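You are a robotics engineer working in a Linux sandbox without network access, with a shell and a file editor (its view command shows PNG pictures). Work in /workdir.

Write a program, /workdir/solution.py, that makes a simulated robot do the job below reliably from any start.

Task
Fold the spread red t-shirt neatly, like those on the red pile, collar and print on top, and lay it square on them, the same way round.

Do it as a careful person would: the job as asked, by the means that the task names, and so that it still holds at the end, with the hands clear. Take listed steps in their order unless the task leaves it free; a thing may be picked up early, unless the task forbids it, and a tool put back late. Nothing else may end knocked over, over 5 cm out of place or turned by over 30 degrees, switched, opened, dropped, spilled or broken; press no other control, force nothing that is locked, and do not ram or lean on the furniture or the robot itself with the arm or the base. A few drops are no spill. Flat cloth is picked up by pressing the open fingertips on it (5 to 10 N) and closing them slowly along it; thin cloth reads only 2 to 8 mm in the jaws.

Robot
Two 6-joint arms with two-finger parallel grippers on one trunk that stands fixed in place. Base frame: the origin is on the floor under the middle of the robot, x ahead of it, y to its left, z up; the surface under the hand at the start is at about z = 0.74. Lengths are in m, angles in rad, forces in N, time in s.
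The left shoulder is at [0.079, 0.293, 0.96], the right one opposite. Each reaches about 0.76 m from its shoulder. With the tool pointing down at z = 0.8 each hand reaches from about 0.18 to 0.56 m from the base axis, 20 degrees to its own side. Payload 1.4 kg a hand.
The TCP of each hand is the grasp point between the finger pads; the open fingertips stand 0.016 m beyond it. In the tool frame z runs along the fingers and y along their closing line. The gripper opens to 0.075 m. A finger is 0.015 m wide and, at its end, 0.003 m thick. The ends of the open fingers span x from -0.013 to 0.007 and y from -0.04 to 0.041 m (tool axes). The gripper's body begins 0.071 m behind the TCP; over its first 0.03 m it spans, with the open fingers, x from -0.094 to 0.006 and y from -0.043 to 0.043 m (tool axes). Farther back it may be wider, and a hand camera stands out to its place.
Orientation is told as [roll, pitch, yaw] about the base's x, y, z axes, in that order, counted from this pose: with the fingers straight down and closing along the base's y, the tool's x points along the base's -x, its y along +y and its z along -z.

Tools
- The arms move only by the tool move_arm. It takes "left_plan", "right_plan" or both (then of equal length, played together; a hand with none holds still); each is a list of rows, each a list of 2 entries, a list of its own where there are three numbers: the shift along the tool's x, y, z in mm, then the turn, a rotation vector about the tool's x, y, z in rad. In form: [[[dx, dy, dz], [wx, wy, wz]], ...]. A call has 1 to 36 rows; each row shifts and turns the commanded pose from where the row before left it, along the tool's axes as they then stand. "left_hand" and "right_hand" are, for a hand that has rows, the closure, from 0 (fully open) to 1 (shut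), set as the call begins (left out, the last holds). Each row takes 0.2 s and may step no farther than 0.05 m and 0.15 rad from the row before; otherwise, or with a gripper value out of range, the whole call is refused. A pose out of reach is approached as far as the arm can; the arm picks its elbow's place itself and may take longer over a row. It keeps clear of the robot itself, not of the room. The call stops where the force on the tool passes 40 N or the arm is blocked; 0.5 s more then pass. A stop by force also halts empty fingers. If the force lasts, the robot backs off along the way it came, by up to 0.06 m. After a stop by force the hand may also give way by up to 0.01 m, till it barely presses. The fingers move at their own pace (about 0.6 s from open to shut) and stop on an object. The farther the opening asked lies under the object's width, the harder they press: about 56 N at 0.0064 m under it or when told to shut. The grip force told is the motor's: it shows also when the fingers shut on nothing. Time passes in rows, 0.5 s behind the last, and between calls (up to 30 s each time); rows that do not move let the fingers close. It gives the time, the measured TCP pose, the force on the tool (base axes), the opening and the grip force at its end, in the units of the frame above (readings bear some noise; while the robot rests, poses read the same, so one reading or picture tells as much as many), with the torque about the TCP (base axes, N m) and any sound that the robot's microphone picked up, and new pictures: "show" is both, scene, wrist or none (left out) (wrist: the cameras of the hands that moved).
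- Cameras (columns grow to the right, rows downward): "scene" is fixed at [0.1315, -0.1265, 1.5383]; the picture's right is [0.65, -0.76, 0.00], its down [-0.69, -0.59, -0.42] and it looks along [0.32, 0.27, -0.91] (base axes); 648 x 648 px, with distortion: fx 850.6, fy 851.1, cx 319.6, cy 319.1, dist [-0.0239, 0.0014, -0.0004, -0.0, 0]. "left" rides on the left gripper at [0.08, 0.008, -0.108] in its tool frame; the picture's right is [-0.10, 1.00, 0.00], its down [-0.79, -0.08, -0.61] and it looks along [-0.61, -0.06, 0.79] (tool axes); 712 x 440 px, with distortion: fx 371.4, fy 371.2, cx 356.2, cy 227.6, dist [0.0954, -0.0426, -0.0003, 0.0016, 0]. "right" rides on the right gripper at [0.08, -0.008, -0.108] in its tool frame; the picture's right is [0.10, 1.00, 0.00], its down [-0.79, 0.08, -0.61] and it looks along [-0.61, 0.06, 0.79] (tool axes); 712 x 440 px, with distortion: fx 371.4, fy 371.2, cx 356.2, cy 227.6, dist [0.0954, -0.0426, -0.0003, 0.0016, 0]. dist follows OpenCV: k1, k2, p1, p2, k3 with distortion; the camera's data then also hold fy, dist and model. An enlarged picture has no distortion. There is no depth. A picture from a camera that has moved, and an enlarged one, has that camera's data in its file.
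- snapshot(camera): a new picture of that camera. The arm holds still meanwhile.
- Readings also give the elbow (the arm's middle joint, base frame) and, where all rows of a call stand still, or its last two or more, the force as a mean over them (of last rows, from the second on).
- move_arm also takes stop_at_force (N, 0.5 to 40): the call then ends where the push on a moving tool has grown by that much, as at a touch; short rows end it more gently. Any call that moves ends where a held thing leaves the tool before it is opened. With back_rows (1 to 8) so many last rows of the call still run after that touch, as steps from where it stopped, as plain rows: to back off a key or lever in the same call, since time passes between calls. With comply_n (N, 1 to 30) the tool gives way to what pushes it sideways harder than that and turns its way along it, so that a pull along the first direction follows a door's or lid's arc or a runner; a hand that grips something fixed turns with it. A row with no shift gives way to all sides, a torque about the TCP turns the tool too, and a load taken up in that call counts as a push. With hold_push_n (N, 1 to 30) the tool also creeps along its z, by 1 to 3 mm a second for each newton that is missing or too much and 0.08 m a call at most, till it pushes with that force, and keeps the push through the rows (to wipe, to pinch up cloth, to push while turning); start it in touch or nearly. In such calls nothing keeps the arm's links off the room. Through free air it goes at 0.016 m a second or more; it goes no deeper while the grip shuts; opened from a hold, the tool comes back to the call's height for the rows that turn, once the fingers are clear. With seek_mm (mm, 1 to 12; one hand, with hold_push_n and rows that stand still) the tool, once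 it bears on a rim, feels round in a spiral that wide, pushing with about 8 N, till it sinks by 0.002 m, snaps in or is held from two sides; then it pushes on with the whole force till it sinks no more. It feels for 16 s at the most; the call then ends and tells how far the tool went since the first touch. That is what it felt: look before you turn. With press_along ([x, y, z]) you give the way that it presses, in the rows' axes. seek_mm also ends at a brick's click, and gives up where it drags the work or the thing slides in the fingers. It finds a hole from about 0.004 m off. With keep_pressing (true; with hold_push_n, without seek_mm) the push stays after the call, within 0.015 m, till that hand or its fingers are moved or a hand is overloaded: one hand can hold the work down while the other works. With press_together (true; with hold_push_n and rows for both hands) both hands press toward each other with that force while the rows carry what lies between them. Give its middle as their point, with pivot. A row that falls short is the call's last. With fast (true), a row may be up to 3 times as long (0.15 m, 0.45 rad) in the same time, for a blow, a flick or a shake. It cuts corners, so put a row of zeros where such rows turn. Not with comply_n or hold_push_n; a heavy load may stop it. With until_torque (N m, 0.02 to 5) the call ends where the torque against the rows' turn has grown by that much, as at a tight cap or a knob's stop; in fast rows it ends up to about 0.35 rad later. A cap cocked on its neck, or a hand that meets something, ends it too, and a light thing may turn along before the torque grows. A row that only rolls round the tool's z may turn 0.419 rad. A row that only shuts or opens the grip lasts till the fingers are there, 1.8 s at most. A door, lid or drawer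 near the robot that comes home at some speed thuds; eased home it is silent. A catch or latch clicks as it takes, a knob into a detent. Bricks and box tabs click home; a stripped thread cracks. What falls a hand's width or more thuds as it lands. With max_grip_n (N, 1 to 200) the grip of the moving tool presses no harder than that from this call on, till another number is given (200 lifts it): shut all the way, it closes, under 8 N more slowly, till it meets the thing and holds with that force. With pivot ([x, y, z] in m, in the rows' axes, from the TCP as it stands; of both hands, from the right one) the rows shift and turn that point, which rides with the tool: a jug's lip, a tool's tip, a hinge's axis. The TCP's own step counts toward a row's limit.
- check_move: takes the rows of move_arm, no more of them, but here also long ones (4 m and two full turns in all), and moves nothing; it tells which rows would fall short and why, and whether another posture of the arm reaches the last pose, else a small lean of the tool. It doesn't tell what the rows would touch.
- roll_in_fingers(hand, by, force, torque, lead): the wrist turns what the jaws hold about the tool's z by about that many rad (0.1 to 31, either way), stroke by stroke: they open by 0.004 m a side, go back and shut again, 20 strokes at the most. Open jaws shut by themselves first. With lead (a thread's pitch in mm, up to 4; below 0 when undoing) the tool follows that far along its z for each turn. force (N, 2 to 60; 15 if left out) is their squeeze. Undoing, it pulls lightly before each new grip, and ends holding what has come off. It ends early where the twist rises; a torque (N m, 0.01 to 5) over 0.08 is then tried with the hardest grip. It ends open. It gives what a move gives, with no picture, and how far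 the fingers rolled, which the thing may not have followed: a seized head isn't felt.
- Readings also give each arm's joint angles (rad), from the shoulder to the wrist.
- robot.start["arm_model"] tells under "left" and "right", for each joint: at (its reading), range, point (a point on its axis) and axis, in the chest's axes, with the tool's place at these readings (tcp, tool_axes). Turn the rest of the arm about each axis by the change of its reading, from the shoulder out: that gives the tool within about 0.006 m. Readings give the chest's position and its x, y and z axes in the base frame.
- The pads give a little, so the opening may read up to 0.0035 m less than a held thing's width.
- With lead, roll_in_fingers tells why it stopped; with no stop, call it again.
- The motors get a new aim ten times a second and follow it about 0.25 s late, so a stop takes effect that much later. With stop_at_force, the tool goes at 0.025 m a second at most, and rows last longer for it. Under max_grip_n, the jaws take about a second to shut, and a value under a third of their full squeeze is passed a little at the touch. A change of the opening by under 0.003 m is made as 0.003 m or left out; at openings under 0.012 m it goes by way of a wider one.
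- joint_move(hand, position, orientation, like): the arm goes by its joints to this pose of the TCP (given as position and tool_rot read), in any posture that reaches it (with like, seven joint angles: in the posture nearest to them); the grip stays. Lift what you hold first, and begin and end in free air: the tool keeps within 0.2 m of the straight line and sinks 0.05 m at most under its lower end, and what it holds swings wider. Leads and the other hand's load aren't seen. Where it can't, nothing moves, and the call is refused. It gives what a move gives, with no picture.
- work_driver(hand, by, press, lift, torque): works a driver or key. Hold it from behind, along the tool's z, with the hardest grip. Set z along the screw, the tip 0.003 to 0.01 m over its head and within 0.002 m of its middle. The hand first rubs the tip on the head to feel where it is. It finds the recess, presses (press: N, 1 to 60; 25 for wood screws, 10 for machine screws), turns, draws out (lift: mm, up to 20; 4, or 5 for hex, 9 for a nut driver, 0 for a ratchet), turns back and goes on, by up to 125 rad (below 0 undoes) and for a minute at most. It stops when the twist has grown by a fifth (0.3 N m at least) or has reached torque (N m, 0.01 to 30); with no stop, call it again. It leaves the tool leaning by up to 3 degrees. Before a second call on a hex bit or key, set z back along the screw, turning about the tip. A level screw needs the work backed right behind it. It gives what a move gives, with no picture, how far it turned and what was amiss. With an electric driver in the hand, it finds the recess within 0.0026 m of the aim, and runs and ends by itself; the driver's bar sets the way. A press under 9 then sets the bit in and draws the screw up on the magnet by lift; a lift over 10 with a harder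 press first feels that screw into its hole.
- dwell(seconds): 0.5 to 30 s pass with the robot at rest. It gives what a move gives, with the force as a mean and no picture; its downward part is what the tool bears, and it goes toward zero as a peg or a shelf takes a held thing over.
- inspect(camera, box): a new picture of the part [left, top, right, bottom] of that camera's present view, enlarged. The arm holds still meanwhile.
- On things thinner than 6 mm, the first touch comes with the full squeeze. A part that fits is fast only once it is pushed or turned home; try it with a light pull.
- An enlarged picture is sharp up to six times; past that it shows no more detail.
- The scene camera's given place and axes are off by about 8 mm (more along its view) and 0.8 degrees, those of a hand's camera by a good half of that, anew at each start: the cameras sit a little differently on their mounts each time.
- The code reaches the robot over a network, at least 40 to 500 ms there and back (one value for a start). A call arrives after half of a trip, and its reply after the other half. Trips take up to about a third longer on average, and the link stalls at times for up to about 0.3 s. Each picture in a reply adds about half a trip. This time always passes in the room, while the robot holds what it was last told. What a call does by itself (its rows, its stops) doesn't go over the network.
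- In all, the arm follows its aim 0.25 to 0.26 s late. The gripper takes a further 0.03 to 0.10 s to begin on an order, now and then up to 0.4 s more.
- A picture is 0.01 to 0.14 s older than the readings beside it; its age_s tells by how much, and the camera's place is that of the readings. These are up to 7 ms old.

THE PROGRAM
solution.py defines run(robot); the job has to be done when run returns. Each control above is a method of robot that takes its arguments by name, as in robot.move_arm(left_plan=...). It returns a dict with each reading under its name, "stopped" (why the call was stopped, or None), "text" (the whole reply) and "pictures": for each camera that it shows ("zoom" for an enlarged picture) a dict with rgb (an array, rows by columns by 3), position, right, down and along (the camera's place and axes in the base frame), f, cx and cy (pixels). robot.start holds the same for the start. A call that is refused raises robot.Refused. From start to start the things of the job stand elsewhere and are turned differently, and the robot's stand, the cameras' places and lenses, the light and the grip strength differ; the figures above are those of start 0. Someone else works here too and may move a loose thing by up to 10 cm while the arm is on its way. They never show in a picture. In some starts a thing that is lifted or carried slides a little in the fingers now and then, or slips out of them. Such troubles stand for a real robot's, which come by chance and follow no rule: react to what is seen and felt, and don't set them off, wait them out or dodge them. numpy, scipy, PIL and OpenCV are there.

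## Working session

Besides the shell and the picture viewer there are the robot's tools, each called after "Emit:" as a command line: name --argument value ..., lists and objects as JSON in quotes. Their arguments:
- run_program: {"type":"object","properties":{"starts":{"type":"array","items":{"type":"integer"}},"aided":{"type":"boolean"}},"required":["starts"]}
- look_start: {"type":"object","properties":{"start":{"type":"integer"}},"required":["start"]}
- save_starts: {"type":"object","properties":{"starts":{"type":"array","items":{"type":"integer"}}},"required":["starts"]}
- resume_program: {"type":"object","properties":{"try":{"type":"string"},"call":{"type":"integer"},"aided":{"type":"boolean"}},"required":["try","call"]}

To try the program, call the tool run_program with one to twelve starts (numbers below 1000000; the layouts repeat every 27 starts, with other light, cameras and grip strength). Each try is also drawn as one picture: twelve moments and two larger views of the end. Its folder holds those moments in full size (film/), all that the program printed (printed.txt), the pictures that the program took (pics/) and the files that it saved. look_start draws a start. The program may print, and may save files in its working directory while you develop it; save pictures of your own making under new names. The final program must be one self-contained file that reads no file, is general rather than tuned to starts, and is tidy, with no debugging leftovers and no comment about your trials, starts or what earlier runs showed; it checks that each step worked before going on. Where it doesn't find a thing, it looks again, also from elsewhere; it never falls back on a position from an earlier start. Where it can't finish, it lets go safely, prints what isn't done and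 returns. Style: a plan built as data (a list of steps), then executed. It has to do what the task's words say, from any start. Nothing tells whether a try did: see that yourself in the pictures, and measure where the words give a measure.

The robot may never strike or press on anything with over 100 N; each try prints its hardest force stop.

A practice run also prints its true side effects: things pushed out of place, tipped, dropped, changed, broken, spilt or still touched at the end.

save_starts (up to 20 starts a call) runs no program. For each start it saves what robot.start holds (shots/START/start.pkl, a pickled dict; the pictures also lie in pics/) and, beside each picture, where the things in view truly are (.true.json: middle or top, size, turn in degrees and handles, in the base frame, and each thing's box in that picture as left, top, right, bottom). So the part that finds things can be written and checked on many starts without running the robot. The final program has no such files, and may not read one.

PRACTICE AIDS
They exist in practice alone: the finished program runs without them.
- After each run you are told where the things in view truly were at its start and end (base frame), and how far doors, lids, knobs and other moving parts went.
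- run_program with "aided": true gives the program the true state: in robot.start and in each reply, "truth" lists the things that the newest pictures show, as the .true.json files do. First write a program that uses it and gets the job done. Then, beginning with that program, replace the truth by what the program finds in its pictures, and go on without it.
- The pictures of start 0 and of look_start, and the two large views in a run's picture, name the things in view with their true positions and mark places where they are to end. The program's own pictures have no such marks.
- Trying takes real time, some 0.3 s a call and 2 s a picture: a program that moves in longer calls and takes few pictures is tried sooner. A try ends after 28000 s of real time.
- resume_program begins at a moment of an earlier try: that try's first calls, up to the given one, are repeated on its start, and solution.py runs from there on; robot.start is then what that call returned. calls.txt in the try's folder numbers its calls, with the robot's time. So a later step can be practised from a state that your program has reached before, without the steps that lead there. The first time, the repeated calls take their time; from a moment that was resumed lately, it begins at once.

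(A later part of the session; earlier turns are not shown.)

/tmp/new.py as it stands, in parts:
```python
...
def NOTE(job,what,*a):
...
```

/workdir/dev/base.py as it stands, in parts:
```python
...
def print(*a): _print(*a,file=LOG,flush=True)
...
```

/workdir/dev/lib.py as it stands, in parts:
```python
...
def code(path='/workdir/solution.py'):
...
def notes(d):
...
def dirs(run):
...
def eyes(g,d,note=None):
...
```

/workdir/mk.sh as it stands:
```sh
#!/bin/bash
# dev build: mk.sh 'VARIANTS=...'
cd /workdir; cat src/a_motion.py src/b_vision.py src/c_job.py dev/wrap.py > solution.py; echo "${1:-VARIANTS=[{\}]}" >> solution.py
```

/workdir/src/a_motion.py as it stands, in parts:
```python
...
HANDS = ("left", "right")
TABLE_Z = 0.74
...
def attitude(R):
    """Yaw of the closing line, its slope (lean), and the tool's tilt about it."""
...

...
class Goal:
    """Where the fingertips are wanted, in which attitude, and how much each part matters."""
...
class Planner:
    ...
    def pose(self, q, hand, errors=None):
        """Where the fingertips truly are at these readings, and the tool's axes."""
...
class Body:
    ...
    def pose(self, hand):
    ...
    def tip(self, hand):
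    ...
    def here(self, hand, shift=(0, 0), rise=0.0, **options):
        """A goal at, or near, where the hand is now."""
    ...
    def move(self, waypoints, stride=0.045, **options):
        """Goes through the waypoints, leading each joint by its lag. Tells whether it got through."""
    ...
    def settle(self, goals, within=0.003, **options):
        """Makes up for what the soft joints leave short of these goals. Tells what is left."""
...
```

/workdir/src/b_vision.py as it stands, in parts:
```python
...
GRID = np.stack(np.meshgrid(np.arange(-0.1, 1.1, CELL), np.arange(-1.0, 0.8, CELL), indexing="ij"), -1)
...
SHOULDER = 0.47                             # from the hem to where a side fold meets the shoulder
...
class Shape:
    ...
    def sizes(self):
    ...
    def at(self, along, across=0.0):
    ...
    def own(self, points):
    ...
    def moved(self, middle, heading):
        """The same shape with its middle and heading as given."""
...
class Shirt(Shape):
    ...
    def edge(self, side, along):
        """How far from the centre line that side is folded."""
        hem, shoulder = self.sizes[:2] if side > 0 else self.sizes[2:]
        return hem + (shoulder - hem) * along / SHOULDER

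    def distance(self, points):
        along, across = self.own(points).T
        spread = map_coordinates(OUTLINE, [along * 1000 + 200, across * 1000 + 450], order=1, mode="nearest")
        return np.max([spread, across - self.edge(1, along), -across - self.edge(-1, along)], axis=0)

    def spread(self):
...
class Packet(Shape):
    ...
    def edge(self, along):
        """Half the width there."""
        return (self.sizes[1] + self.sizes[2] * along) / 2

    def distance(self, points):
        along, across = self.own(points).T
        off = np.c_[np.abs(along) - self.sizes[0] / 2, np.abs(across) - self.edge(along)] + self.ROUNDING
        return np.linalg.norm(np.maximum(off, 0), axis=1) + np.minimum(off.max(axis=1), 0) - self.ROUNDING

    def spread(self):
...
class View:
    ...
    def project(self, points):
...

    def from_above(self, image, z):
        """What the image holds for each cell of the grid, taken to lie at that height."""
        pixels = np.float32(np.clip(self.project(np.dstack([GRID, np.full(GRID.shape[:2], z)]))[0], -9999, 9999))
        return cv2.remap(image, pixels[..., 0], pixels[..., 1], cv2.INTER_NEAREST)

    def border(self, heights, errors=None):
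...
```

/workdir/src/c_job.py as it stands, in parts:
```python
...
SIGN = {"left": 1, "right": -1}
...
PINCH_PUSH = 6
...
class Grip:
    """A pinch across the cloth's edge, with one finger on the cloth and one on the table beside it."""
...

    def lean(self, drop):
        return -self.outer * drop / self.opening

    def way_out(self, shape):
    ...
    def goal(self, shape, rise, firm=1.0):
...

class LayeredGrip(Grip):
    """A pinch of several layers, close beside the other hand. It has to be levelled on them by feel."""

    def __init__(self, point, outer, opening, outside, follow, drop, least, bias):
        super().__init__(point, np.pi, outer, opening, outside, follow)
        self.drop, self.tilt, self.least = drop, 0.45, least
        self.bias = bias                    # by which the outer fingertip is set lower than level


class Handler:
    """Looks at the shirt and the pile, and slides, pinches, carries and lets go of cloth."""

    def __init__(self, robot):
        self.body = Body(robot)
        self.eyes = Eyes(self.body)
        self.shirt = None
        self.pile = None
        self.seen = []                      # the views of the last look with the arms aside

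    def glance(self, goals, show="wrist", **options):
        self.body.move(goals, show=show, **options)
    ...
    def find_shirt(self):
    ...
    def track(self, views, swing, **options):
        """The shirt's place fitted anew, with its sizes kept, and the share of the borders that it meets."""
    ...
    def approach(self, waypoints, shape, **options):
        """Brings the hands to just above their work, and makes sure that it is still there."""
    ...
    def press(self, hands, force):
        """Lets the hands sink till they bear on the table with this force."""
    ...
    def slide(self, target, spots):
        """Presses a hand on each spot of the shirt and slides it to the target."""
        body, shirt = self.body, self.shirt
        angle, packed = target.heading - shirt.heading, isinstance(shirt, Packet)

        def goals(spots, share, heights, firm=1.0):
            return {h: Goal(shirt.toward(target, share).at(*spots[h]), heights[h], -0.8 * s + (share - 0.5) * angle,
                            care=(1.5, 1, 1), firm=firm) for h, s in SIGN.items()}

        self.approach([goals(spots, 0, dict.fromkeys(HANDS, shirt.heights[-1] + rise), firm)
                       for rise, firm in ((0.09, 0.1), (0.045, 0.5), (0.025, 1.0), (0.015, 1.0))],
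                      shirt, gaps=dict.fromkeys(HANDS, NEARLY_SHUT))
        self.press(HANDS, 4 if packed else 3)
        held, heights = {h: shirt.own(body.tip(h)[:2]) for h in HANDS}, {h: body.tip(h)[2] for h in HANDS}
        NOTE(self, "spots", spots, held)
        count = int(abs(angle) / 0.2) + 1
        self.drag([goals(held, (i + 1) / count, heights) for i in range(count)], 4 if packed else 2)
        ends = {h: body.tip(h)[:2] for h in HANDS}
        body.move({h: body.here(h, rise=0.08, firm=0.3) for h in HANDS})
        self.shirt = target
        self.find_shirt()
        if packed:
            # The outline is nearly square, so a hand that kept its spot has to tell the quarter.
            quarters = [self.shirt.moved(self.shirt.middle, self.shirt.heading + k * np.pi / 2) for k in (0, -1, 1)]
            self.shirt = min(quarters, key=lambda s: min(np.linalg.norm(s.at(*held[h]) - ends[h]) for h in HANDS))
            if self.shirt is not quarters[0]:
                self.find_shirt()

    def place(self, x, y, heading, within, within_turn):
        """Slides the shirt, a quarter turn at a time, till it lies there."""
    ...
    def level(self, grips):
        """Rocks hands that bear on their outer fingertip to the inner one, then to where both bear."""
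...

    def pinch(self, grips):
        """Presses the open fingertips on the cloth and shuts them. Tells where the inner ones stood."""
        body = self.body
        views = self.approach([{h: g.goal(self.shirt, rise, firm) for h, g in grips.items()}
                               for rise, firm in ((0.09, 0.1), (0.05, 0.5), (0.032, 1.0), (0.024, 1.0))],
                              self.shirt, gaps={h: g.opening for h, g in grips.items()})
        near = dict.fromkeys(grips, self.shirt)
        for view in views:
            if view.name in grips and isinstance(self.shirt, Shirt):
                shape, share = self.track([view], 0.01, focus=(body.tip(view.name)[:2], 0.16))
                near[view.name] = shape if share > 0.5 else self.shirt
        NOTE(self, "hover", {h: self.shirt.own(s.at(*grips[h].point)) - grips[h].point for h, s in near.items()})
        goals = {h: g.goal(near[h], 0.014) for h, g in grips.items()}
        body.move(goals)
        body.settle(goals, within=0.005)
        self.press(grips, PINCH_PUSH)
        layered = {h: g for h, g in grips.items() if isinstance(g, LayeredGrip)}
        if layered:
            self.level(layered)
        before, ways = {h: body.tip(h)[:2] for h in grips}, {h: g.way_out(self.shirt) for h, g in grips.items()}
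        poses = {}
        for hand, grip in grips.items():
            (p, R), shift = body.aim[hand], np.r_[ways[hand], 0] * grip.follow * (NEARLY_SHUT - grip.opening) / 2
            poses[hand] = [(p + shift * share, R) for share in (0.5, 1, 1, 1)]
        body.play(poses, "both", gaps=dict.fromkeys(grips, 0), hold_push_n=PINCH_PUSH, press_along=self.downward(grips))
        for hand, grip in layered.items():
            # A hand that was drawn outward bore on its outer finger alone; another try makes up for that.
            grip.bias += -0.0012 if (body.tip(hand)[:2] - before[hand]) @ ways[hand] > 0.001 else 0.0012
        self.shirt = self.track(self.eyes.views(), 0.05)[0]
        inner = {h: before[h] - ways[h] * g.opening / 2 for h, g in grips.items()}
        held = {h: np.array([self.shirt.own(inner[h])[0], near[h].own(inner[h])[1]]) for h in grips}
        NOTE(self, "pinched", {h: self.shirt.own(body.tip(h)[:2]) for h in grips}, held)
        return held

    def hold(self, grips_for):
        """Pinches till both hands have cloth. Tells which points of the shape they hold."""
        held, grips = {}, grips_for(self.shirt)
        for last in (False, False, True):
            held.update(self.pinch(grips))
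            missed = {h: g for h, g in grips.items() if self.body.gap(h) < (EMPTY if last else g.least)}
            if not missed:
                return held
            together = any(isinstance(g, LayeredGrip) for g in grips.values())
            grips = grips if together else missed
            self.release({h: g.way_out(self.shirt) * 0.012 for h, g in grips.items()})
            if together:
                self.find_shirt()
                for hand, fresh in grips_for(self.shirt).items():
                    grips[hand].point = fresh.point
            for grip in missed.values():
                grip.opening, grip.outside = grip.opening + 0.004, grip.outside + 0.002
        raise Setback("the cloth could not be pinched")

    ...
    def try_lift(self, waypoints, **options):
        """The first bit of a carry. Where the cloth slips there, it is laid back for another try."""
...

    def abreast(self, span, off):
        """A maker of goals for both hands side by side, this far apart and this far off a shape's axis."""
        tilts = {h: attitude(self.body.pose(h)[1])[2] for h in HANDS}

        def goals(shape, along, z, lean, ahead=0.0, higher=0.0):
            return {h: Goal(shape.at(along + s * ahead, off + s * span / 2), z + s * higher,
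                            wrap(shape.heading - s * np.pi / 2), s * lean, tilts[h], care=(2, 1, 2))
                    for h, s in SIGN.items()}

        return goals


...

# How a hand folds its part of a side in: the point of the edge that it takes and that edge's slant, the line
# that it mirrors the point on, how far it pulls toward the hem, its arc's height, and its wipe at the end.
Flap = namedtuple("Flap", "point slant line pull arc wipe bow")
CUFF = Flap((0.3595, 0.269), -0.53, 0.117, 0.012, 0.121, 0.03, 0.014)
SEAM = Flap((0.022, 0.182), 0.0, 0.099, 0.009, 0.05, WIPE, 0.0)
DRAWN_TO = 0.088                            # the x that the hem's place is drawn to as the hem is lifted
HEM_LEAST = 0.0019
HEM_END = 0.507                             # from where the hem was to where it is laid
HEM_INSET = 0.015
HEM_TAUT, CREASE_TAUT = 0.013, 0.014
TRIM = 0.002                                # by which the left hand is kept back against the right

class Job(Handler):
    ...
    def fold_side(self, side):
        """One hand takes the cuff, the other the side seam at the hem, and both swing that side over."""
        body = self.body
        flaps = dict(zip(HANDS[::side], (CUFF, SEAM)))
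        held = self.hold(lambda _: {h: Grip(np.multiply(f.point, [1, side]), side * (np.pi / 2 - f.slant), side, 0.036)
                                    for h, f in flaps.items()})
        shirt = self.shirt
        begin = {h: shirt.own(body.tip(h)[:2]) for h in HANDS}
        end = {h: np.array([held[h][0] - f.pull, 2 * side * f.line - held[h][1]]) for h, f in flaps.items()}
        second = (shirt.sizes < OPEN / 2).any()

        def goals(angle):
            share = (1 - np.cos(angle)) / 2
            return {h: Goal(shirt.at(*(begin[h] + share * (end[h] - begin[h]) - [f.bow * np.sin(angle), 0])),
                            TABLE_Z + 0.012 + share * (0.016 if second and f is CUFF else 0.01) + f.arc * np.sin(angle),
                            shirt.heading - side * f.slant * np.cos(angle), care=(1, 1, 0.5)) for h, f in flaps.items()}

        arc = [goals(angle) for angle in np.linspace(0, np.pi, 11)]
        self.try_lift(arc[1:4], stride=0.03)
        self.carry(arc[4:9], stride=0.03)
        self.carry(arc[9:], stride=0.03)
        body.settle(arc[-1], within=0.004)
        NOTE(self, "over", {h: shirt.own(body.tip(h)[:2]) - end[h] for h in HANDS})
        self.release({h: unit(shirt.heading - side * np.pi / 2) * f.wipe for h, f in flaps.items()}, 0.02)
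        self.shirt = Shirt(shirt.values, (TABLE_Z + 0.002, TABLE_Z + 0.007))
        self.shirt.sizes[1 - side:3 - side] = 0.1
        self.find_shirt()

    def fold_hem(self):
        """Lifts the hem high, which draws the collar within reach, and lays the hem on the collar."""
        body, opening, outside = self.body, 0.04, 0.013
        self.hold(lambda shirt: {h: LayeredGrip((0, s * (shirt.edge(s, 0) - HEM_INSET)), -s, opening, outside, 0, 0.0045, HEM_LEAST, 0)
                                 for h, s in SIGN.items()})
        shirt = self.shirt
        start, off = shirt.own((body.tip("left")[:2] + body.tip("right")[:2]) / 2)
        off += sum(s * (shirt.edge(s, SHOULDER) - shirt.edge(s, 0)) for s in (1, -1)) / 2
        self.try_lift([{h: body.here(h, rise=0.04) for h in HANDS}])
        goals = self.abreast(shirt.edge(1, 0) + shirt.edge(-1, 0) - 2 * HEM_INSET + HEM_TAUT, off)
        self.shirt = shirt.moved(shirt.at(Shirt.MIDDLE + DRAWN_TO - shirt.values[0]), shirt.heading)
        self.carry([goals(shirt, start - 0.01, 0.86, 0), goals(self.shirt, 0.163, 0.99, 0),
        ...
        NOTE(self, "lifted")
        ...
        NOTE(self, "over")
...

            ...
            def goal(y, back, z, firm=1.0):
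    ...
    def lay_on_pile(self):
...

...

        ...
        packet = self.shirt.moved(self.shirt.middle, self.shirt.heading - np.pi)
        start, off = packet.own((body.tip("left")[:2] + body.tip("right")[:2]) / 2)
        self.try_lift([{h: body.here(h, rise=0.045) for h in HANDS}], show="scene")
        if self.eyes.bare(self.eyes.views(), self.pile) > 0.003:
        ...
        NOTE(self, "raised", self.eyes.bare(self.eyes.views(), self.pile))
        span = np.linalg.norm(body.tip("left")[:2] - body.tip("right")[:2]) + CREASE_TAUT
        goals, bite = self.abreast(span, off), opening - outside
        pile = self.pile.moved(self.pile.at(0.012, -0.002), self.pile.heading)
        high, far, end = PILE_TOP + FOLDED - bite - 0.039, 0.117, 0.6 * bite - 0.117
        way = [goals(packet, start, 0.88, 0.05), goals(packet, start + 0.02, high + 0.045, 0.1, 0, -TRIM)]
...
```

View /workdir/dev/m.png

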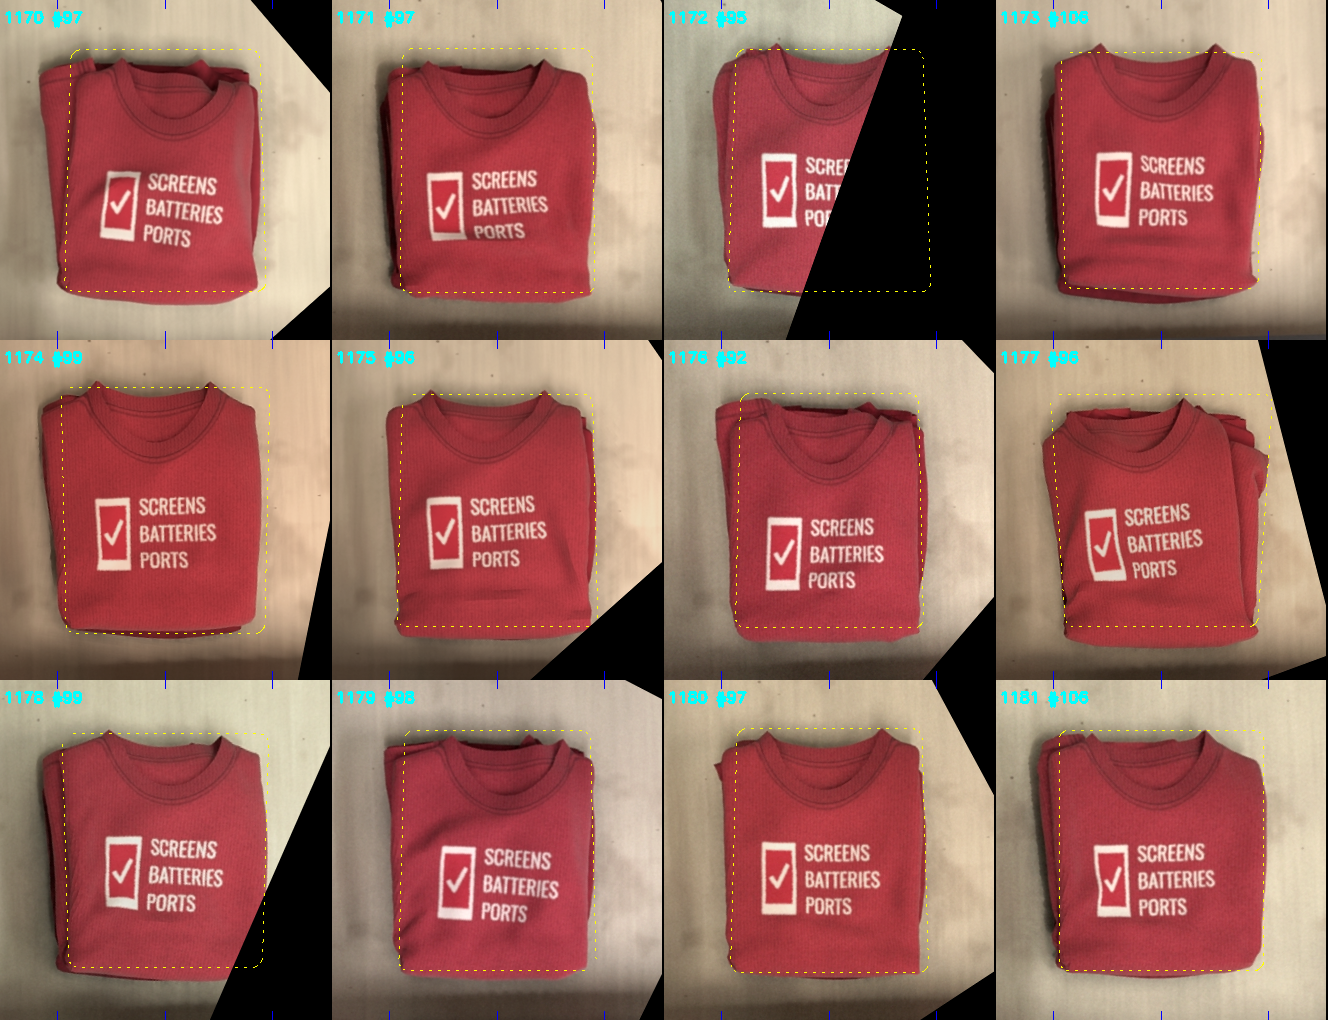

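```bash
cd /workdir && cp src/c_job.py dev/old_job_037.py && cp src/b_vision.py dev/old_vision_037.py && python3 - <<'EOF'
import re
p='src/b_vision.py'; s=open(p).read()
def rep(a,b):
    global s
    assert s.count(a)==1,(s.count(a),a); s=s.replace(a,b)
rep('''        return hem + (shoulder - hem) * along / SHOULDER

''','''        return hem + (shoulder - hem) * along / SHOULDER

    def corner(self, side):
        """The end of the hem on that side."""
        return np.array([0, side * self.edge(side, 0)])

''')
rep('''        return (self.sizes[1] + self.sizes[2] * along) / 2

''','''        return (self.sizes[1] + self.sizes[2] * along) / 2

    def corner(self, side):
        """The end of the crease on that side."""
        return np.array([-self.sizes[0] / 2, side * self.edge(-self.sizes[0] / 2)])

''')
rep('''    def from_above(self, image, z):
        """What the image holds for each cell of the grid, taken to lie at that height."""
        pixels = np.float32(np.clip(self.project(np.dstack([GRID, np.full(GRID.shape[:2], z)]))[0], -9999, 9999))
        return cv2.remap(image, pixels[..., 0], pixels[..., 1], cv2.INTER_NEAREST)
''','''    def from_above(self, image, z, grid=GRID):
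        """What the image holds for each cell of the grid, taken to lie at that height."""
        pixels = np.float32(np.clip(self.project(np.dstack([grid, np.full(grid.shape[:2], z)]))[0], -9999, 9999))
        return cv2.remap(image, pixels[..., 0], pixels[..., 1], cv2.INTER_NEAREST)

    def corner(self, shape, side):
        """The shape's corner, moved across to where this picture shows the red to end."""
        (along, across), steps = shape.corner(side), np.arange(-0.035, 0.025, 0.001)
        grid = np.array([[shape.at(along + ahead, across + side * step) for step in steps]
                         for ahead in np.arange(0.008, 0.036, 0.004)])
        red = self.from_above(self.kind, TABLE_Z + 0.004, grid) > 0
        end = np.median(np.where(red, steps, steps[0]).max(axis=1))
        return np.array([along, across + side * end * (steps[0] < end < steps[-1])])
''')
open(p,'w').write(s)

p='src/c_job.py'; s=open(p).read()
rep('''class LayeredGrip(Grip):
    """A pinch of several layers, close beside the other hand. It has to be levelled on them by feel."""

    def __init__(self, point, outer, opening, outside, follow, drop, least, bias):
        super().__init__(point, np.pi, outer, opening, outside, follow)
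        self.drop, self.tilt, self.least = drop, 0.45, least
        self.bias = bias                    # by which the outer fingertip is set lower than level
''','''class LayeredGrip(Grip):
    """A pinch of several layers next to a corner of the folded shirt. It has to be levelled on them by feel."""

    def __init__(self, side, inset, opening, outside, follow, drop, least, bias):
        super().__init__(None, np.pi, -side, opening, outside, follow)
        self.drop, self.tilt, self.least = drop, 0.45, least
        self.side = side                    # of the shape, 1 for its left
        self.inset = inset                  # how far from the corner the fingers come down
        self.bias = bias                    # by which the outer fingertip is set lower than level

    def set_beside(self, corner):
        self.point = corner - [0, self.side * self.inset]
''')
rep('''    def pinch(self, grips):
        """Presses the open fingertips on the cloth and shuts them. Tells where the inner ones stood."""
        body = self.body
        views = self.approach([{h: g.goal(self.shirt, rise, firm) for h, g in grips.items()}
                               for rise, firm in ((0.09, 0.1), (0.05, 0.5), (0.032, 1.0), (0.024, 1.0))],
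                              self.shirt, gaps={h: g.opening for h, g in grips.items()})
        near = dict.fromkeys(grips, self.shirt)
        for view in views:
            if view.name in grips and isinstance(self.shirt, Shirt):
                shape, share = self.track([view], 0.01, focus=(body.tip(view.name)[:2], 0.16))
                near[view.name] = shape if share > 0.5 else self.shirt
        NOTE(self, "hover", {h: self.shirt.own(s.at(*grips[h].point)) - grips[h].point for h, s in near.items()})
        goals = {h: g.goal(near[h], 0.014) for h, g in grips.items()}
        body.move(goals)
        body.settle(goals, within=0.005)
        self.press(grips, PINCH_PUSH)
        layered = {h: g for h, g in grips.items() if isinstance(g, LayeredGrip)}
        if layered:
''','''    def hover(self, grips, layered):
        """Brings the open hands over their grips. Tells for each where its own camera shows the shirt."""
        for grip in layered.values():
            grip.set_beside(self.shirt.corner(grip.side))
        views = self.approach([{h: g.goal(self.shirt, rise, firm) for h, g in grips.items()}
                               for rise, firm in ((0.09, 0.1), (0.05, 0.5), (0.032, 1.0), (0.024, 1.0))],
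                              self.shirt, gaps={h: g.opening for h, g in grips.items()})
        near = dict.fromkeys(grips, self.shirt)
        for view in views:
            hand = view.name
            if hand in grips and isinstance(self.shirt, Shirt):
                shape, share = self.track([view], 0.01, focus=(self.body.tip(hand)[:2], 0.16))
                near[hand] = shape if share > 0.5 else self.shirt
            if hand in layered:
                layered[hand].set_beside(view.corner(near[hand], layered[hand].side))
        NOTE(self, "hover", {h: self.shirt.own(s.at(*grips[h].point)) - grips[h].point for h, s in near.items()}, {h: g.point - near[h].corner(g.side) for h, g in layered.items()})
        return near

    def pinch(self, grips):
        """Presses the open fingertips on the cloth and shuts them. Tells where the inner ones stood."""
        body, layered = self.body, {h: g for h, g in grips.items() if isinstance(g, LayeredGrip)}
        near = self.hover(grips, layered)
        goals = {h: g.goal(near[h], 0.014) for h, g in grips.items()}
        body.move(goals)
        body.settle(goals, within=0.005)
        self.press(grips, PINCH_PUSH)
        self.span = np.linalg.norm(body.tip("left")[:2] - body.tip("right")[:2])
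        if layered:
''')
rep('''    def hold(self, grips_for):
        """Pinches till both hands have cloth. Tells which points of the shape they hold."""
        held, grips = {}, grips_for(self.shirt)
''','''    def hold(self, grips):
        """Pinches till both hands have cloth. Tells which points of the shape they hold."""
        held = {}
''')
rep('''                self.find_shirt()
                for hand, fresh in grips_for(self.shirt).items():
                    grips[hand].point = fresh.point
            for grip in missed.values():
                grip.opening, grip.outside = grip.opening + 0.004, grip.outside + 0.002
''','''                self.find_shirt()
            for grip in missed.values():
                grip.widen()
''')
rep('''    def lean(self, drop):
''','''    def widen(self):
        """Makes the next try take a larger bite."""
        self.opening, self.outside = self.opening + 0.004, self.outside + 0.002

    def lean(self, drop):
''')
rep('''    def set_beside(self, corner):
''','''    def widen(self):
        super().widen()
        self.inset += 0.004

    def set_beside(self, corner):
''')
rep('''        self.seen = []                      # the views of the last look with the arms aside
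''','''        self.seen = []                      # the views of the last look with the arms aside
        self.span = 0.0                     # how far apart the hands came down for the last pinch
''')
rep('''        held = self.hold(lambda _: {h: Grip(np.multiply(f.point, [1, side]), side * (np.pi / 2 - f.slant), side, 0.036)
                                    for h, f in flaps.items()})
''','''        held = self.hold({h: Grip(np.multiply(f.point, [1, side]), side * (np.pi / 2 - f.slant), side, 0.036)
                          for h, f in flaps.items()})
''')
rep('''        self.hold(lambda shirt: {h: LayeredGrip((0, s * (shirt.edge(s, 0) - HEM_INSET)), -s, opening, outside, 0, 0.0045, HEM_LEAST, 0)
                                 for h, s in SIGN.items()})
        shirt = self.shirt
        start, off = shirt.own((body.tip("left")[:2] + body.tip("right")[:2]) / 2)
        off += sum(s * (shirt.edge(s, SHOULDER) - shirt.edge(s, 0)) for s in (1, -1)) / 2
        self.try_lift([{h: body.here(h, rise=0.04) for h in HANDS}])
        goals = self.abreast(shirt.edge(1, 0) + shirt.edge(-1, 0) - 2 * HEM_INSET + HEM_TAUT, off)
''','''        grips = {h: LayeredGrip(s, 0.016, opening, outside, follow=0, drop=0.0045, least=0.0019, bias=0)
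                 for h, s in SIGN.items()}
        self.hold(grips)
        shirt = self.shirt
        start = shirt.own((body.tip("left")[:2] + body.tip("right")[:2]) / 2)[0]
        off = sum(s * (shirt.edge(s, SHOULDER) - grips[h].inset) for h, s in SIGN.items()) / 2
        self.try_lift([{h: body.here(h, rise=0.04) for h in HANDS}])
        goals = self.abreast(self.span + HEM_TAUT, off)
''')
rep('''        self.find_shirt()

        def grips(packet):
            crease = -packet.sizes[0] / 2
            return {h: LayeredGrip((crease, -s * (packet.edge(crease) - 0.017)), s, opening, outside, 1, 0.007, 0.0034, -0.001)
                    for h, s in SIGN.items()}

        self.hold(grips)
''','''        self.find_shirt()
        self.hold({h: LayeredGrip(-s, 0.021, opening, outside, follow=1, drop=0.007, least=0.0034, bias=-0.001)
                   for h, s in SIGN.items()})
''')
rep('''HEM_LEAST = 0.0019
''','')
rep('''HEM_INSET = 0.015
''','')
rep('CUFF = Flap((0.3595, 0.269), -0.53, 0.117,','CUFF = Flap((0.3595, 0.269), -0.53, 0.118,')
rep('SEAM = Flap((0.022, 0.182), 0.0, 0.099,','SEAM = Flap((0.022, 0.182), 0.0, 0.101,')
open(p,'w').write(s)
EOF
grep -n "outer" src/c_job.py | head -20
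```

```text
73:    def __init__(self, point, outward, outer, opening, outside=0.013, follow=1.0):
76:        self.outer = outer                  # the sign, along the tool's y, of the finger on the table
80:        self.drop = 0.002                   # by which the outer fingertip comes down ahead of the inner
89:        return -self.outer * drop / self.opening
96:                    shape.heights[0] + rise, wrap(shape.heading + self.outward - self.outer * np.pi / 2),
108:        self.bias = bias                    # by which the outer fingertip is set lower than level
255:        """Rocks hands that bear on their outer fingertip to the inner one, then to where both bear."""
259:            return {h: body.tip(h)[2] + side * g.outer * g.opening / 2 * body.pose(h)[1][2, 1]
310:            # A hand that was drawn outward bore on its outer finger alone; another try makes up for that.
```

```bash
cd /workdir && python3 - <<'EOF'
p='src/c_job.py'; s=open(p).read()
def rep(a,b):
    global s
    assert s.count(a)==1,(s.count(a),a); s=s.replace(a,b)
rep('''        self.span = 0.0                     # how far apart the hands came down for the last pinch
''','')
rep('''        self.span = np.linalg.norm(body.tip("left")[:2] - body.tip("right")[:2])
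        if layered:
            self.level(layered)
        before, ways = {h: body.tip(h)[:2] for h in grips}, {h: g.way_out(self.shirt) for h, g in grips.items()}
        poses = {}
''','''        ways = {h: g.way_out(self.shirt) for h, g in grips.items()}
        inner = {h: body.tip(h)[:2] - ways[h] * g.opening / 2 for h, g in grips.items()}
        if layered:
            self.level(layered)
        before, poses = {h: body.tip(h)[:2] for h in grips}, {}
''')
rep('''        inner = {h: before[h] - ways[h] * g.opening / 2 for h, g in grips.items()}
''','')
rep('''        self.bias = bias                    # by which the outer fingertip is set lower than level
''','''        self.bias = bias                    # by which the outer fingertip is set lower than level
        self.corner = None
''')
rep('''        self.point = corner - [0, self.side * self.inset]
''','''        self.corner, self.point = corner, corner - [0, self.side * self.inset]
''')
rep('''        self.hold(grips)
        shirt = self.shirt
''','''        held = self.hold(grips)
        shirt = self.shirt
''')
rep('''        off = sum(s * (shirt.edge(s, SHOULDER) - grips[h].inset) for h, s in SIGN.items()) / 2
''','''        off = sum(s * shirt.edge(s, SHOULDER) + held[h][1] - grips[h].corner[1] for h, s in SIGN.items()) / 2
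''')
rep('''self.abreast(self.span + HEM_TAUT, off)''','''self.abreast(held["left"][1] - held["right"][1] + HEM_TAUT, off)''')
rep('''# How a hand folds its part of a side in: the point of the edge that it takes and that edge's slant, the line
# that it mirrors the point on, how far it pulls toward the hem, its arc's height, and its wipe at the end.
''','''# How a hand folds its part of a side in: the point of the edge that it takes and that edge's slant, the line
# that it mirrors the point on, how far it pulls toward the hem, its arc's height, its wipe at the end, and
# how far the arc bows toward the hem.
''')
open(p,'w').write(s)
EOF
./mk.sh; OMP_NUM_THREADS=1 python3 dev/mock2.py 0 2>&1 | grep -E "Not|Could|Error|start|cpu|File|MOCK|miss|hover" | uniq | cut -c1-250
cd dev && cat > t_edge2.py <<'EOF'
import sys; from lib import *
g=code('/workdir/solution.py')
run,step=sys.argv[1],sys.argv[2]
for d in dirs(run):
    N=notes(d); cur=''; first=True
    for i,nt in enumerate(N):
        if nt['what'].startswith('==='): cur=nt['what']
        if step in cur and 'slide' not in cur and nt['what']=='approached' and first:
            first=False
            e=eyes(g,d,nt); vs=views(e,d,nt['n']); sh=shape(g,nt['shapes'][0]); row=[]
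            for v in sorted(vs,key=lambda v:v.name):
                if v.name=='scene': continue
                s=g['SIGN'][v.name]*(-1 if type(sh).__name__=='Packet' else 1)
                row.append(round((v.corner(sh,s)-sh.corner(s))[1]*s*1000,1))
            print(no(d),row,end='; ')
print()
EOF
OMP_NUM_THREADS=1 python3 t_edge2.py 037 'fold the hem';  OMP_NUM_THREADS=1 python3 t_edge2.py 037 'lay the'
```

```text
== start 0
  * hover {'right': array([-0.,  0.]), 'left': array([-0.,  0.])} {} shirt [0.228 0.06  0.    1.    1.    1.    1.   ]
  * hover {'left': array([0., 0.]), 'right': array([0., 0.])} {} shirt [ 0.243 -0.06   0.     1.     1.     0.1    0.1  ]
  File "/workdir/dev/mock2.py", line 31, in <module>
    print('== start',no); t0=time.process_time(); g['run'](m); print('cpu',round(time.process_time()-t0,1),'sim',round(m.t))
  File "<string>", line 1359, in run
  File "<string>", line 1298, in run
  File "<string>", line 1253, in perform
  File "<string>", line 1122, in fold_hem
  File "<string>", line 972, in hold
  File "<string>", line 946, in pinch
  File "<string>", line 939, in hover
AttributeError: type object 'V' has no attribute 'corner'
1182 [np.float64(-5.0), np.float64(3.0)]; 1183 [np.float64(-10.0), np.float64(-5.0)]; 1184 [np.float64(-14.0), np.float64(4.0)]; 1185 [np.float64(-1.0), np.float64(-8.0)]; 1186 [np.float64(1.0), np.float64(-1.0)]; 1187 [np.float64(-20.0), np.float64(-5.0)]; 1188 [np.float64(-10.0), np.float64(1.0)]; 1189 [np.float64(-15.0), np.float64(0.0)]; 1190 [np.float64(-4.0), np.float64(-4.0)]; 1191 [np.float64(-19.0), np.float64(-10.0)]; 1192 [np.float64(-5.0), np.float64(-5.0)]; 1193 [np.float64(-8.0), np.float64(-5.0)]; 
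1182 [np.float64(1.0), np.float64(2.0)]; 1183 [np.float64(-6.0), np.float64(1.0)]; 1184 [np.float64(2.0), np.float64(-3.0)]; 1185 [np.float64(-4.0), np.float64(0.0)]; 1186 [np.float64(-16.0), np.float64(5.0)]; 1187 [np.float64(-1.0), np.float64(-5.0)]; 1188 [np.float64(1.0), np.float64(-6.0)]; 1189 [np.float64(1.0), np.float64(0.0)]; 1190 [np.float64(7.0), np.float64(0.0)]; 1191 [np.float64(-1.0), np.float64(-5.0)]; 1192 [np.float64(-13.0), np.float64(-2.0)]; 1193 [np.float64(6.0), np.float64(0.0)]; 
```

```bash
cd /workdir && python3 - <<'EOF'
p='src/c_job.py'; s=open(p).read()
def rep(a,b):
    global s
    assert s.count(a)==1,(s.count(a),a); s=s.replace(a,b)
rep('''    def abreast(self, span, off):
        """A maker of goals for both hands side by side, this far apart and this far off a shape's axis."""
        tilts = {h: attitude(self.body.pose(h)[1])[2] for h in HANDS}

        def goals(shape, along, z, lean, ahead=0.0, higher=0.0):
            return {h: Goal(shape.at(along + s * ahead, off + s * span / 2), z + s * higher,
''','''    def abreast(self, grips, held, taut, aside=0.0):
        """A maker of goals for both hands, which keep the edge that they hold taut and centred on a shape."""
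        tilts = {h: attitude(self.body.pose(h)[1])[2] for h in HANDS}
        width = abs(grips["left"].corner[1] - grips["right"].corner[1]) + taut
        across = {h: aside + s * (width / 2 - abs(g.corner[1]) + abs(held[h][1]))
                  for (h, g), s in zip(grips.items(), SIGN.values())}

        def goals(shape, along, z, lean, ahead=0.0, higher=0.0):
            return {h: Goal(shape.at(along + s * ahead, across[h]), z + s * higher,
''')
rep('''        across = {h: aside + s * (width / 2 - abs(g.corner[1]) + abs(held[h][1]))
                  for (h, g), s in zip(grips.items(), SIGN.values())}
''','''        across = {h: aside + s * (width / 2 - abs(grips[h].corner[1]) + abs(held[h][1])) for h, s in SIGN.items()}
''')
rep('''        off = sum(s * shirt.edge(s, SHOULDER) + held[h][1] - grips[h].corner[1] for h, s in SIGN.items()) / 2
''','')
rep('''self.abreast(held["left"][1] - held["right"][1] + HEM_TAUT, off)''','''self.abreast(grips, held, 0.013, (shirt.edge(1, SHOULDER) - shirt.edge(-1, SHOULDER)) / 2)''')
rep('''        self.hold({h: LayeredGrip(-s, 0.021, opening, outside, follow=1, drop=0.007, least=0.0034, bias=-0.001)
                   for h, s in SIGN.items()})
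''','''        grips = {h: LayeredGrip(-s, 0.021, opening, outside, follow=1, drop=0.007, least=0.0034, bias=-0.001)
                 for h, s in SIGN.items()}
        held = self.hold(grips)
''')
rep('''        start, off = packet.own((body.tip("left")[:2] + body.tip("right")[:2]) / 2)
''','''        start = packet.own((body.tip("left")[:2] + body.tip("right")[:2]) / 2)[0]
''')
rep('''        span = np.linalg.norm(body.tip("left")[:2] - body.tip("right")[:2]) + CREASE_TAUT
        goals, bite = self.abreast(span, off), opening - outside
        pile = self.pile.moved(self.pile.at(0.012, -0.002), self.pile.heading)
''','''        goals, bite = self.abreast(grips, held, 0.004), opening - outside
        pile = self.pile.moved(self.pile.at(0.014), self.pile.heading)
''')
rep('''HEM_TAUT, CREASE_TAUT = 0.013, 0.014
''','')
open(p,'w').write(s)
EOF
cat dev/mock2.py | head -40
```

```text
# kinematic dry run with a fake, ideal Eyes
import sys,pickle,json,numpy as np,time
sys.path.insert(0,'dev')
from mock import Mock
src=open('solution.py').read()
for no in map(int,sys.argv[1:]):
    g={'__name__':'sol'}; exec(src,g); g['startno']=lambda:no
    m=Mock(no); T=m.start.pop('truth')+json.load(open(f'shots/{no%27}/pics/000_scene.true.json'))['things']
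    t=[t for t in T if 'small' in t['name']][0]; c=np.array(t['own_corners']); hm=(c[0]+c[1])/2; u=np.array(t['neck'])-hm
    p=([t['centre'][:2] for t in T if 'folded' in t['name']]+[[0.332,-0.511]])[0]
    E=g['Eyes']; m.start['pictures']={}
    def search(self,views,e,reach,swing,others=()):
        if isinstance(e,g['Shirt']) and reach>0.3: return e.changed([hm[0],hm[1],np.arctan2(u[1],u[0]),*e.sizes])
        if isinstance(e,g['Packet']) and reach>0.25: return e.changed([*p,0,*e.sizes])
        return e
    E.search=search; E.refine=lambda s,v,sh,*a,**k:(sh,1.0); E.calibrate=lambda s,v,sh,o:(sh,1.0); E.bare=lambda *a:0.0; E.astray=lambda *a:0.0; E.printed=lambda s,v,sh:0.002*isinstance(sh,g['Packet']); E.views=lambda s:[type('V',(),{'name':h}) for h in ('left','right')]
    PL=g['Planner']; _route=PL.route
    def route(self,way,q,stride):
        out=_route(self,way,q,stride)
        for h,go in way[-1].items():
            tip,R=self.pose(out[-1],h); e=np.linalg.norm(tip-go.tip); a=g['wrap'](g['attitude'](R)-go.angles)
            if (go.firm>=0.5 and e>0.003) or abs(a[0])>0.2 or (go.care[1]>10 and abs(a[1])>0.02): print('      !! miss',h,go.tip,round(e,4),a.round(2))
        for h,go in way[-1].items():
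            a=g['attitude'](self.pose(out[-1],h)[1]); el=self.joints(out[-1],h)[2]
            if go.firm>=0.5 and (el<0.85 or np.abs(a-go.angles)[1:].max()>0.3): print('      !! strain',h,go.tip,'elbow',round(el,2),'att',a.round(2),'want',go.angles.round(2))
        B=[self.arms[h].place(self.joints(np.array(out),h))[2] for h in g['HANDS']]; r=g['RADII']
        d=(np.linalg.norm(B[0][:,:,None]-B[1][:,None],axis=-1)-r[:,None]-r[None]).min()
        if d<0.036: print('      !! arms near',round(d,3))
        return out
    PL.route=route
    print('== start',no); t0=time.process_time(); g['run'](m); print('cpu',round(time.process_time()-t0,1),'sim',round(m.t))
```

```bash
cd /workdir && sed -i 's/self.pile.at(0.014)/self.pile.at(0.012)/' src/c_job.py && sed -i "s/{'name':h})/{'name':h,'corner':lambda sh,side:sh.corner(side)-[0,side*0.008]})/" dev/mock2.py && ./mk.sh && OMP_NUM_THREADS=1 python3 dev/mock2.py 0 5 2>&1 | grep -E "Not|Could|Error|start|cpu|File|MOCK|miss|near|strain" | uniq | cut -c1-200
```

```text
== start 0
      !! strain right [ 0.59  -0.205  0.766] elbow 0.96 att [-0.52  0.06  0.31] want [-0.53  0.06  0.  ]
      !! arms near 0.035
      !! strain right [ 0.584 -0.138  0.852] elbow 0.98 att [-0.3   0.08  0.43] want [-0.31  0.    0.  ]
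      !! strain right [0.58  0.048 0.832] elbow 0.97 att [0.44 0.03 0.7 ] want [0.43 0.   0.  ]
      !! strain right [0.587 0.074 0.762] elbow 0.94 att [0.58 0.14 0.73] want [0.53 0.   0.  ]
      !! arms near 0.035
      !! strain right [ 0.558 -0.015  0.762] elbow 0.94 att [ 0.8  -0.06  0.44] want [0.8 0.  0. ]
      !! arms near 0.035
      !! strain right [ 0.572 -0.135  0.755] elbow 1.07 att [ 0.8  -0.08  0.33] want [0.8 0.  0. ]
      !! arms near 0.035
      !! strain left [0.605 0.205 0.766] elbow 1.0 att [ 0.49 -0.06  0.4 ] want [ 0.53 -0.06  0.  ]
      !! arms near 0.035
      !! strain left [0.605 0.205 0.756] elbow 0.93 att [ 0.52 -0.06  0.37] want [ 0.53 -0.06  0.  ]
      !! arms near 0.035
      !! strain left [0.599 0.137 0.853] elbow 0.98 att [ 0.29 -0.08  0.49] want [0.31 0.   0.  ]
      !! strain left [ 0.595 -0.048  0.838] elbow 0.97 att [-0.45 -0.04  0.75] want [-0.43  0.    0.  ]
      !! arms near 0.035
      !! strain left [ 0.602 -0.073  0.768] elbow 0.93 att [-0.6  -0.16  0.79] want [-0.53  0.    0.  ]
      !! arms near 0.035
      !! strain left [ 0.602 -0.073  0.768] elbow 0.93 att [-0.6  -0.16  0.79] want [-0.53  0.    0.  ]
      !! arms near 0.035
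      !! strain left [0.532 0.015 0.777] elbow 0.96 att [-1.6   0.15  0.31] want [-1.59  0.    0.  ]
      !! arms near 0.035
      !! arms near 0.036
      !! arms near 0.035
  * nearly shirt [0.33  0.14  3.142 0.245 0.205 0.   ]
cpu 8.5 sim 250
== start 5
      !! arms near 0.035
      !! strain left [0.63  0.24  0.754] elbow 0.97 att [-0.89  0.21  0.36] want [-0.88  0.    0.  ]
      !! arms near 0.035
      !! strain right [ 0.59  -0.205  0.766] elbow 0.96 att [-0.52  0.06  0.31] want [-0.53  0.06  0.  ]
      !! arms near 0.035
      !! strain right [ 0.584 -0.137  0.852] elbow 0.98 att [-0.3   0.08  0.44] want [-0.31  0.    0.  ]
      !! strain right [0.58  0.048 0.832] elbow 0.97 att [0.44 0.03 0.7 ] want [0.43 0.   0.  ]
      !! strain right [0.587 0.073 0.762] elbow 0.94 att [0.58 0.14 0.73] want [0.53 0.   0.  ]
      !! arms near 0.035
      !! strain right [ 0.558 -0.015  0.762] elbow 0.94 att [ 0.8  -0.06  0.44] want [0.8 0.  0. ]
      !! arms near 0.035
      !! strain right [ 0.572 -0.135  0.755] elbow 1.07 att [ 0.8  -0.08  0.33] want [0.8 0.  0. ]
      !! arms near 0.035
      !! strain left [0.605 0.205 0.766] elbow 1.0 att [ 0.49 -0.06  0.4 ] want [ 0.53 -0.06  0.  ]
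      !! arms near 0.035
      !! strain left [0.605 0.205 0.756] elbow 0.94 att [ 0.52 -0.06  0.37] want [ 0.53 -0.06  0.  ]
      !! arms near 0.035
      !! strain left [0.599 0.137 0.853] elbow 0.98 att [ 0.29 -0.08  0.49] want [0.31 0.   0.  ]
      !! strain left [ 0.595 -0.047  0.838] elbow 0.97 att [-0.45 -0.04  0.75] want [-0.43  0.    0.  ]
      !! arms near 0.035
      !! strain left [ 0.602 -0.073  0.768] elbow 0.93 att [-0.6  -0.16  0.79] want [-0.53  0.    0.  ]
      !! arms near 0.035
      !! strain left [ 0.602 -0.073  0.768] elbow 0.93 att [-0.6  -0.16  0.79] want [-0.53  0.    0.  ]
      !! arms near 0.035
      !! strain left [0.532 0.015 0.777] elbow 0.96 att [-1.6   0.15  0.31] want [-1.59  0.    0.  ]
      !! arms near 0.035
      !! arms near 0.036
      !! arms near 0.035
  * nearly shirt [0.33  0.14  3.142 0.245 0.205 0.   ]
cpu 8.4 sim 258
```

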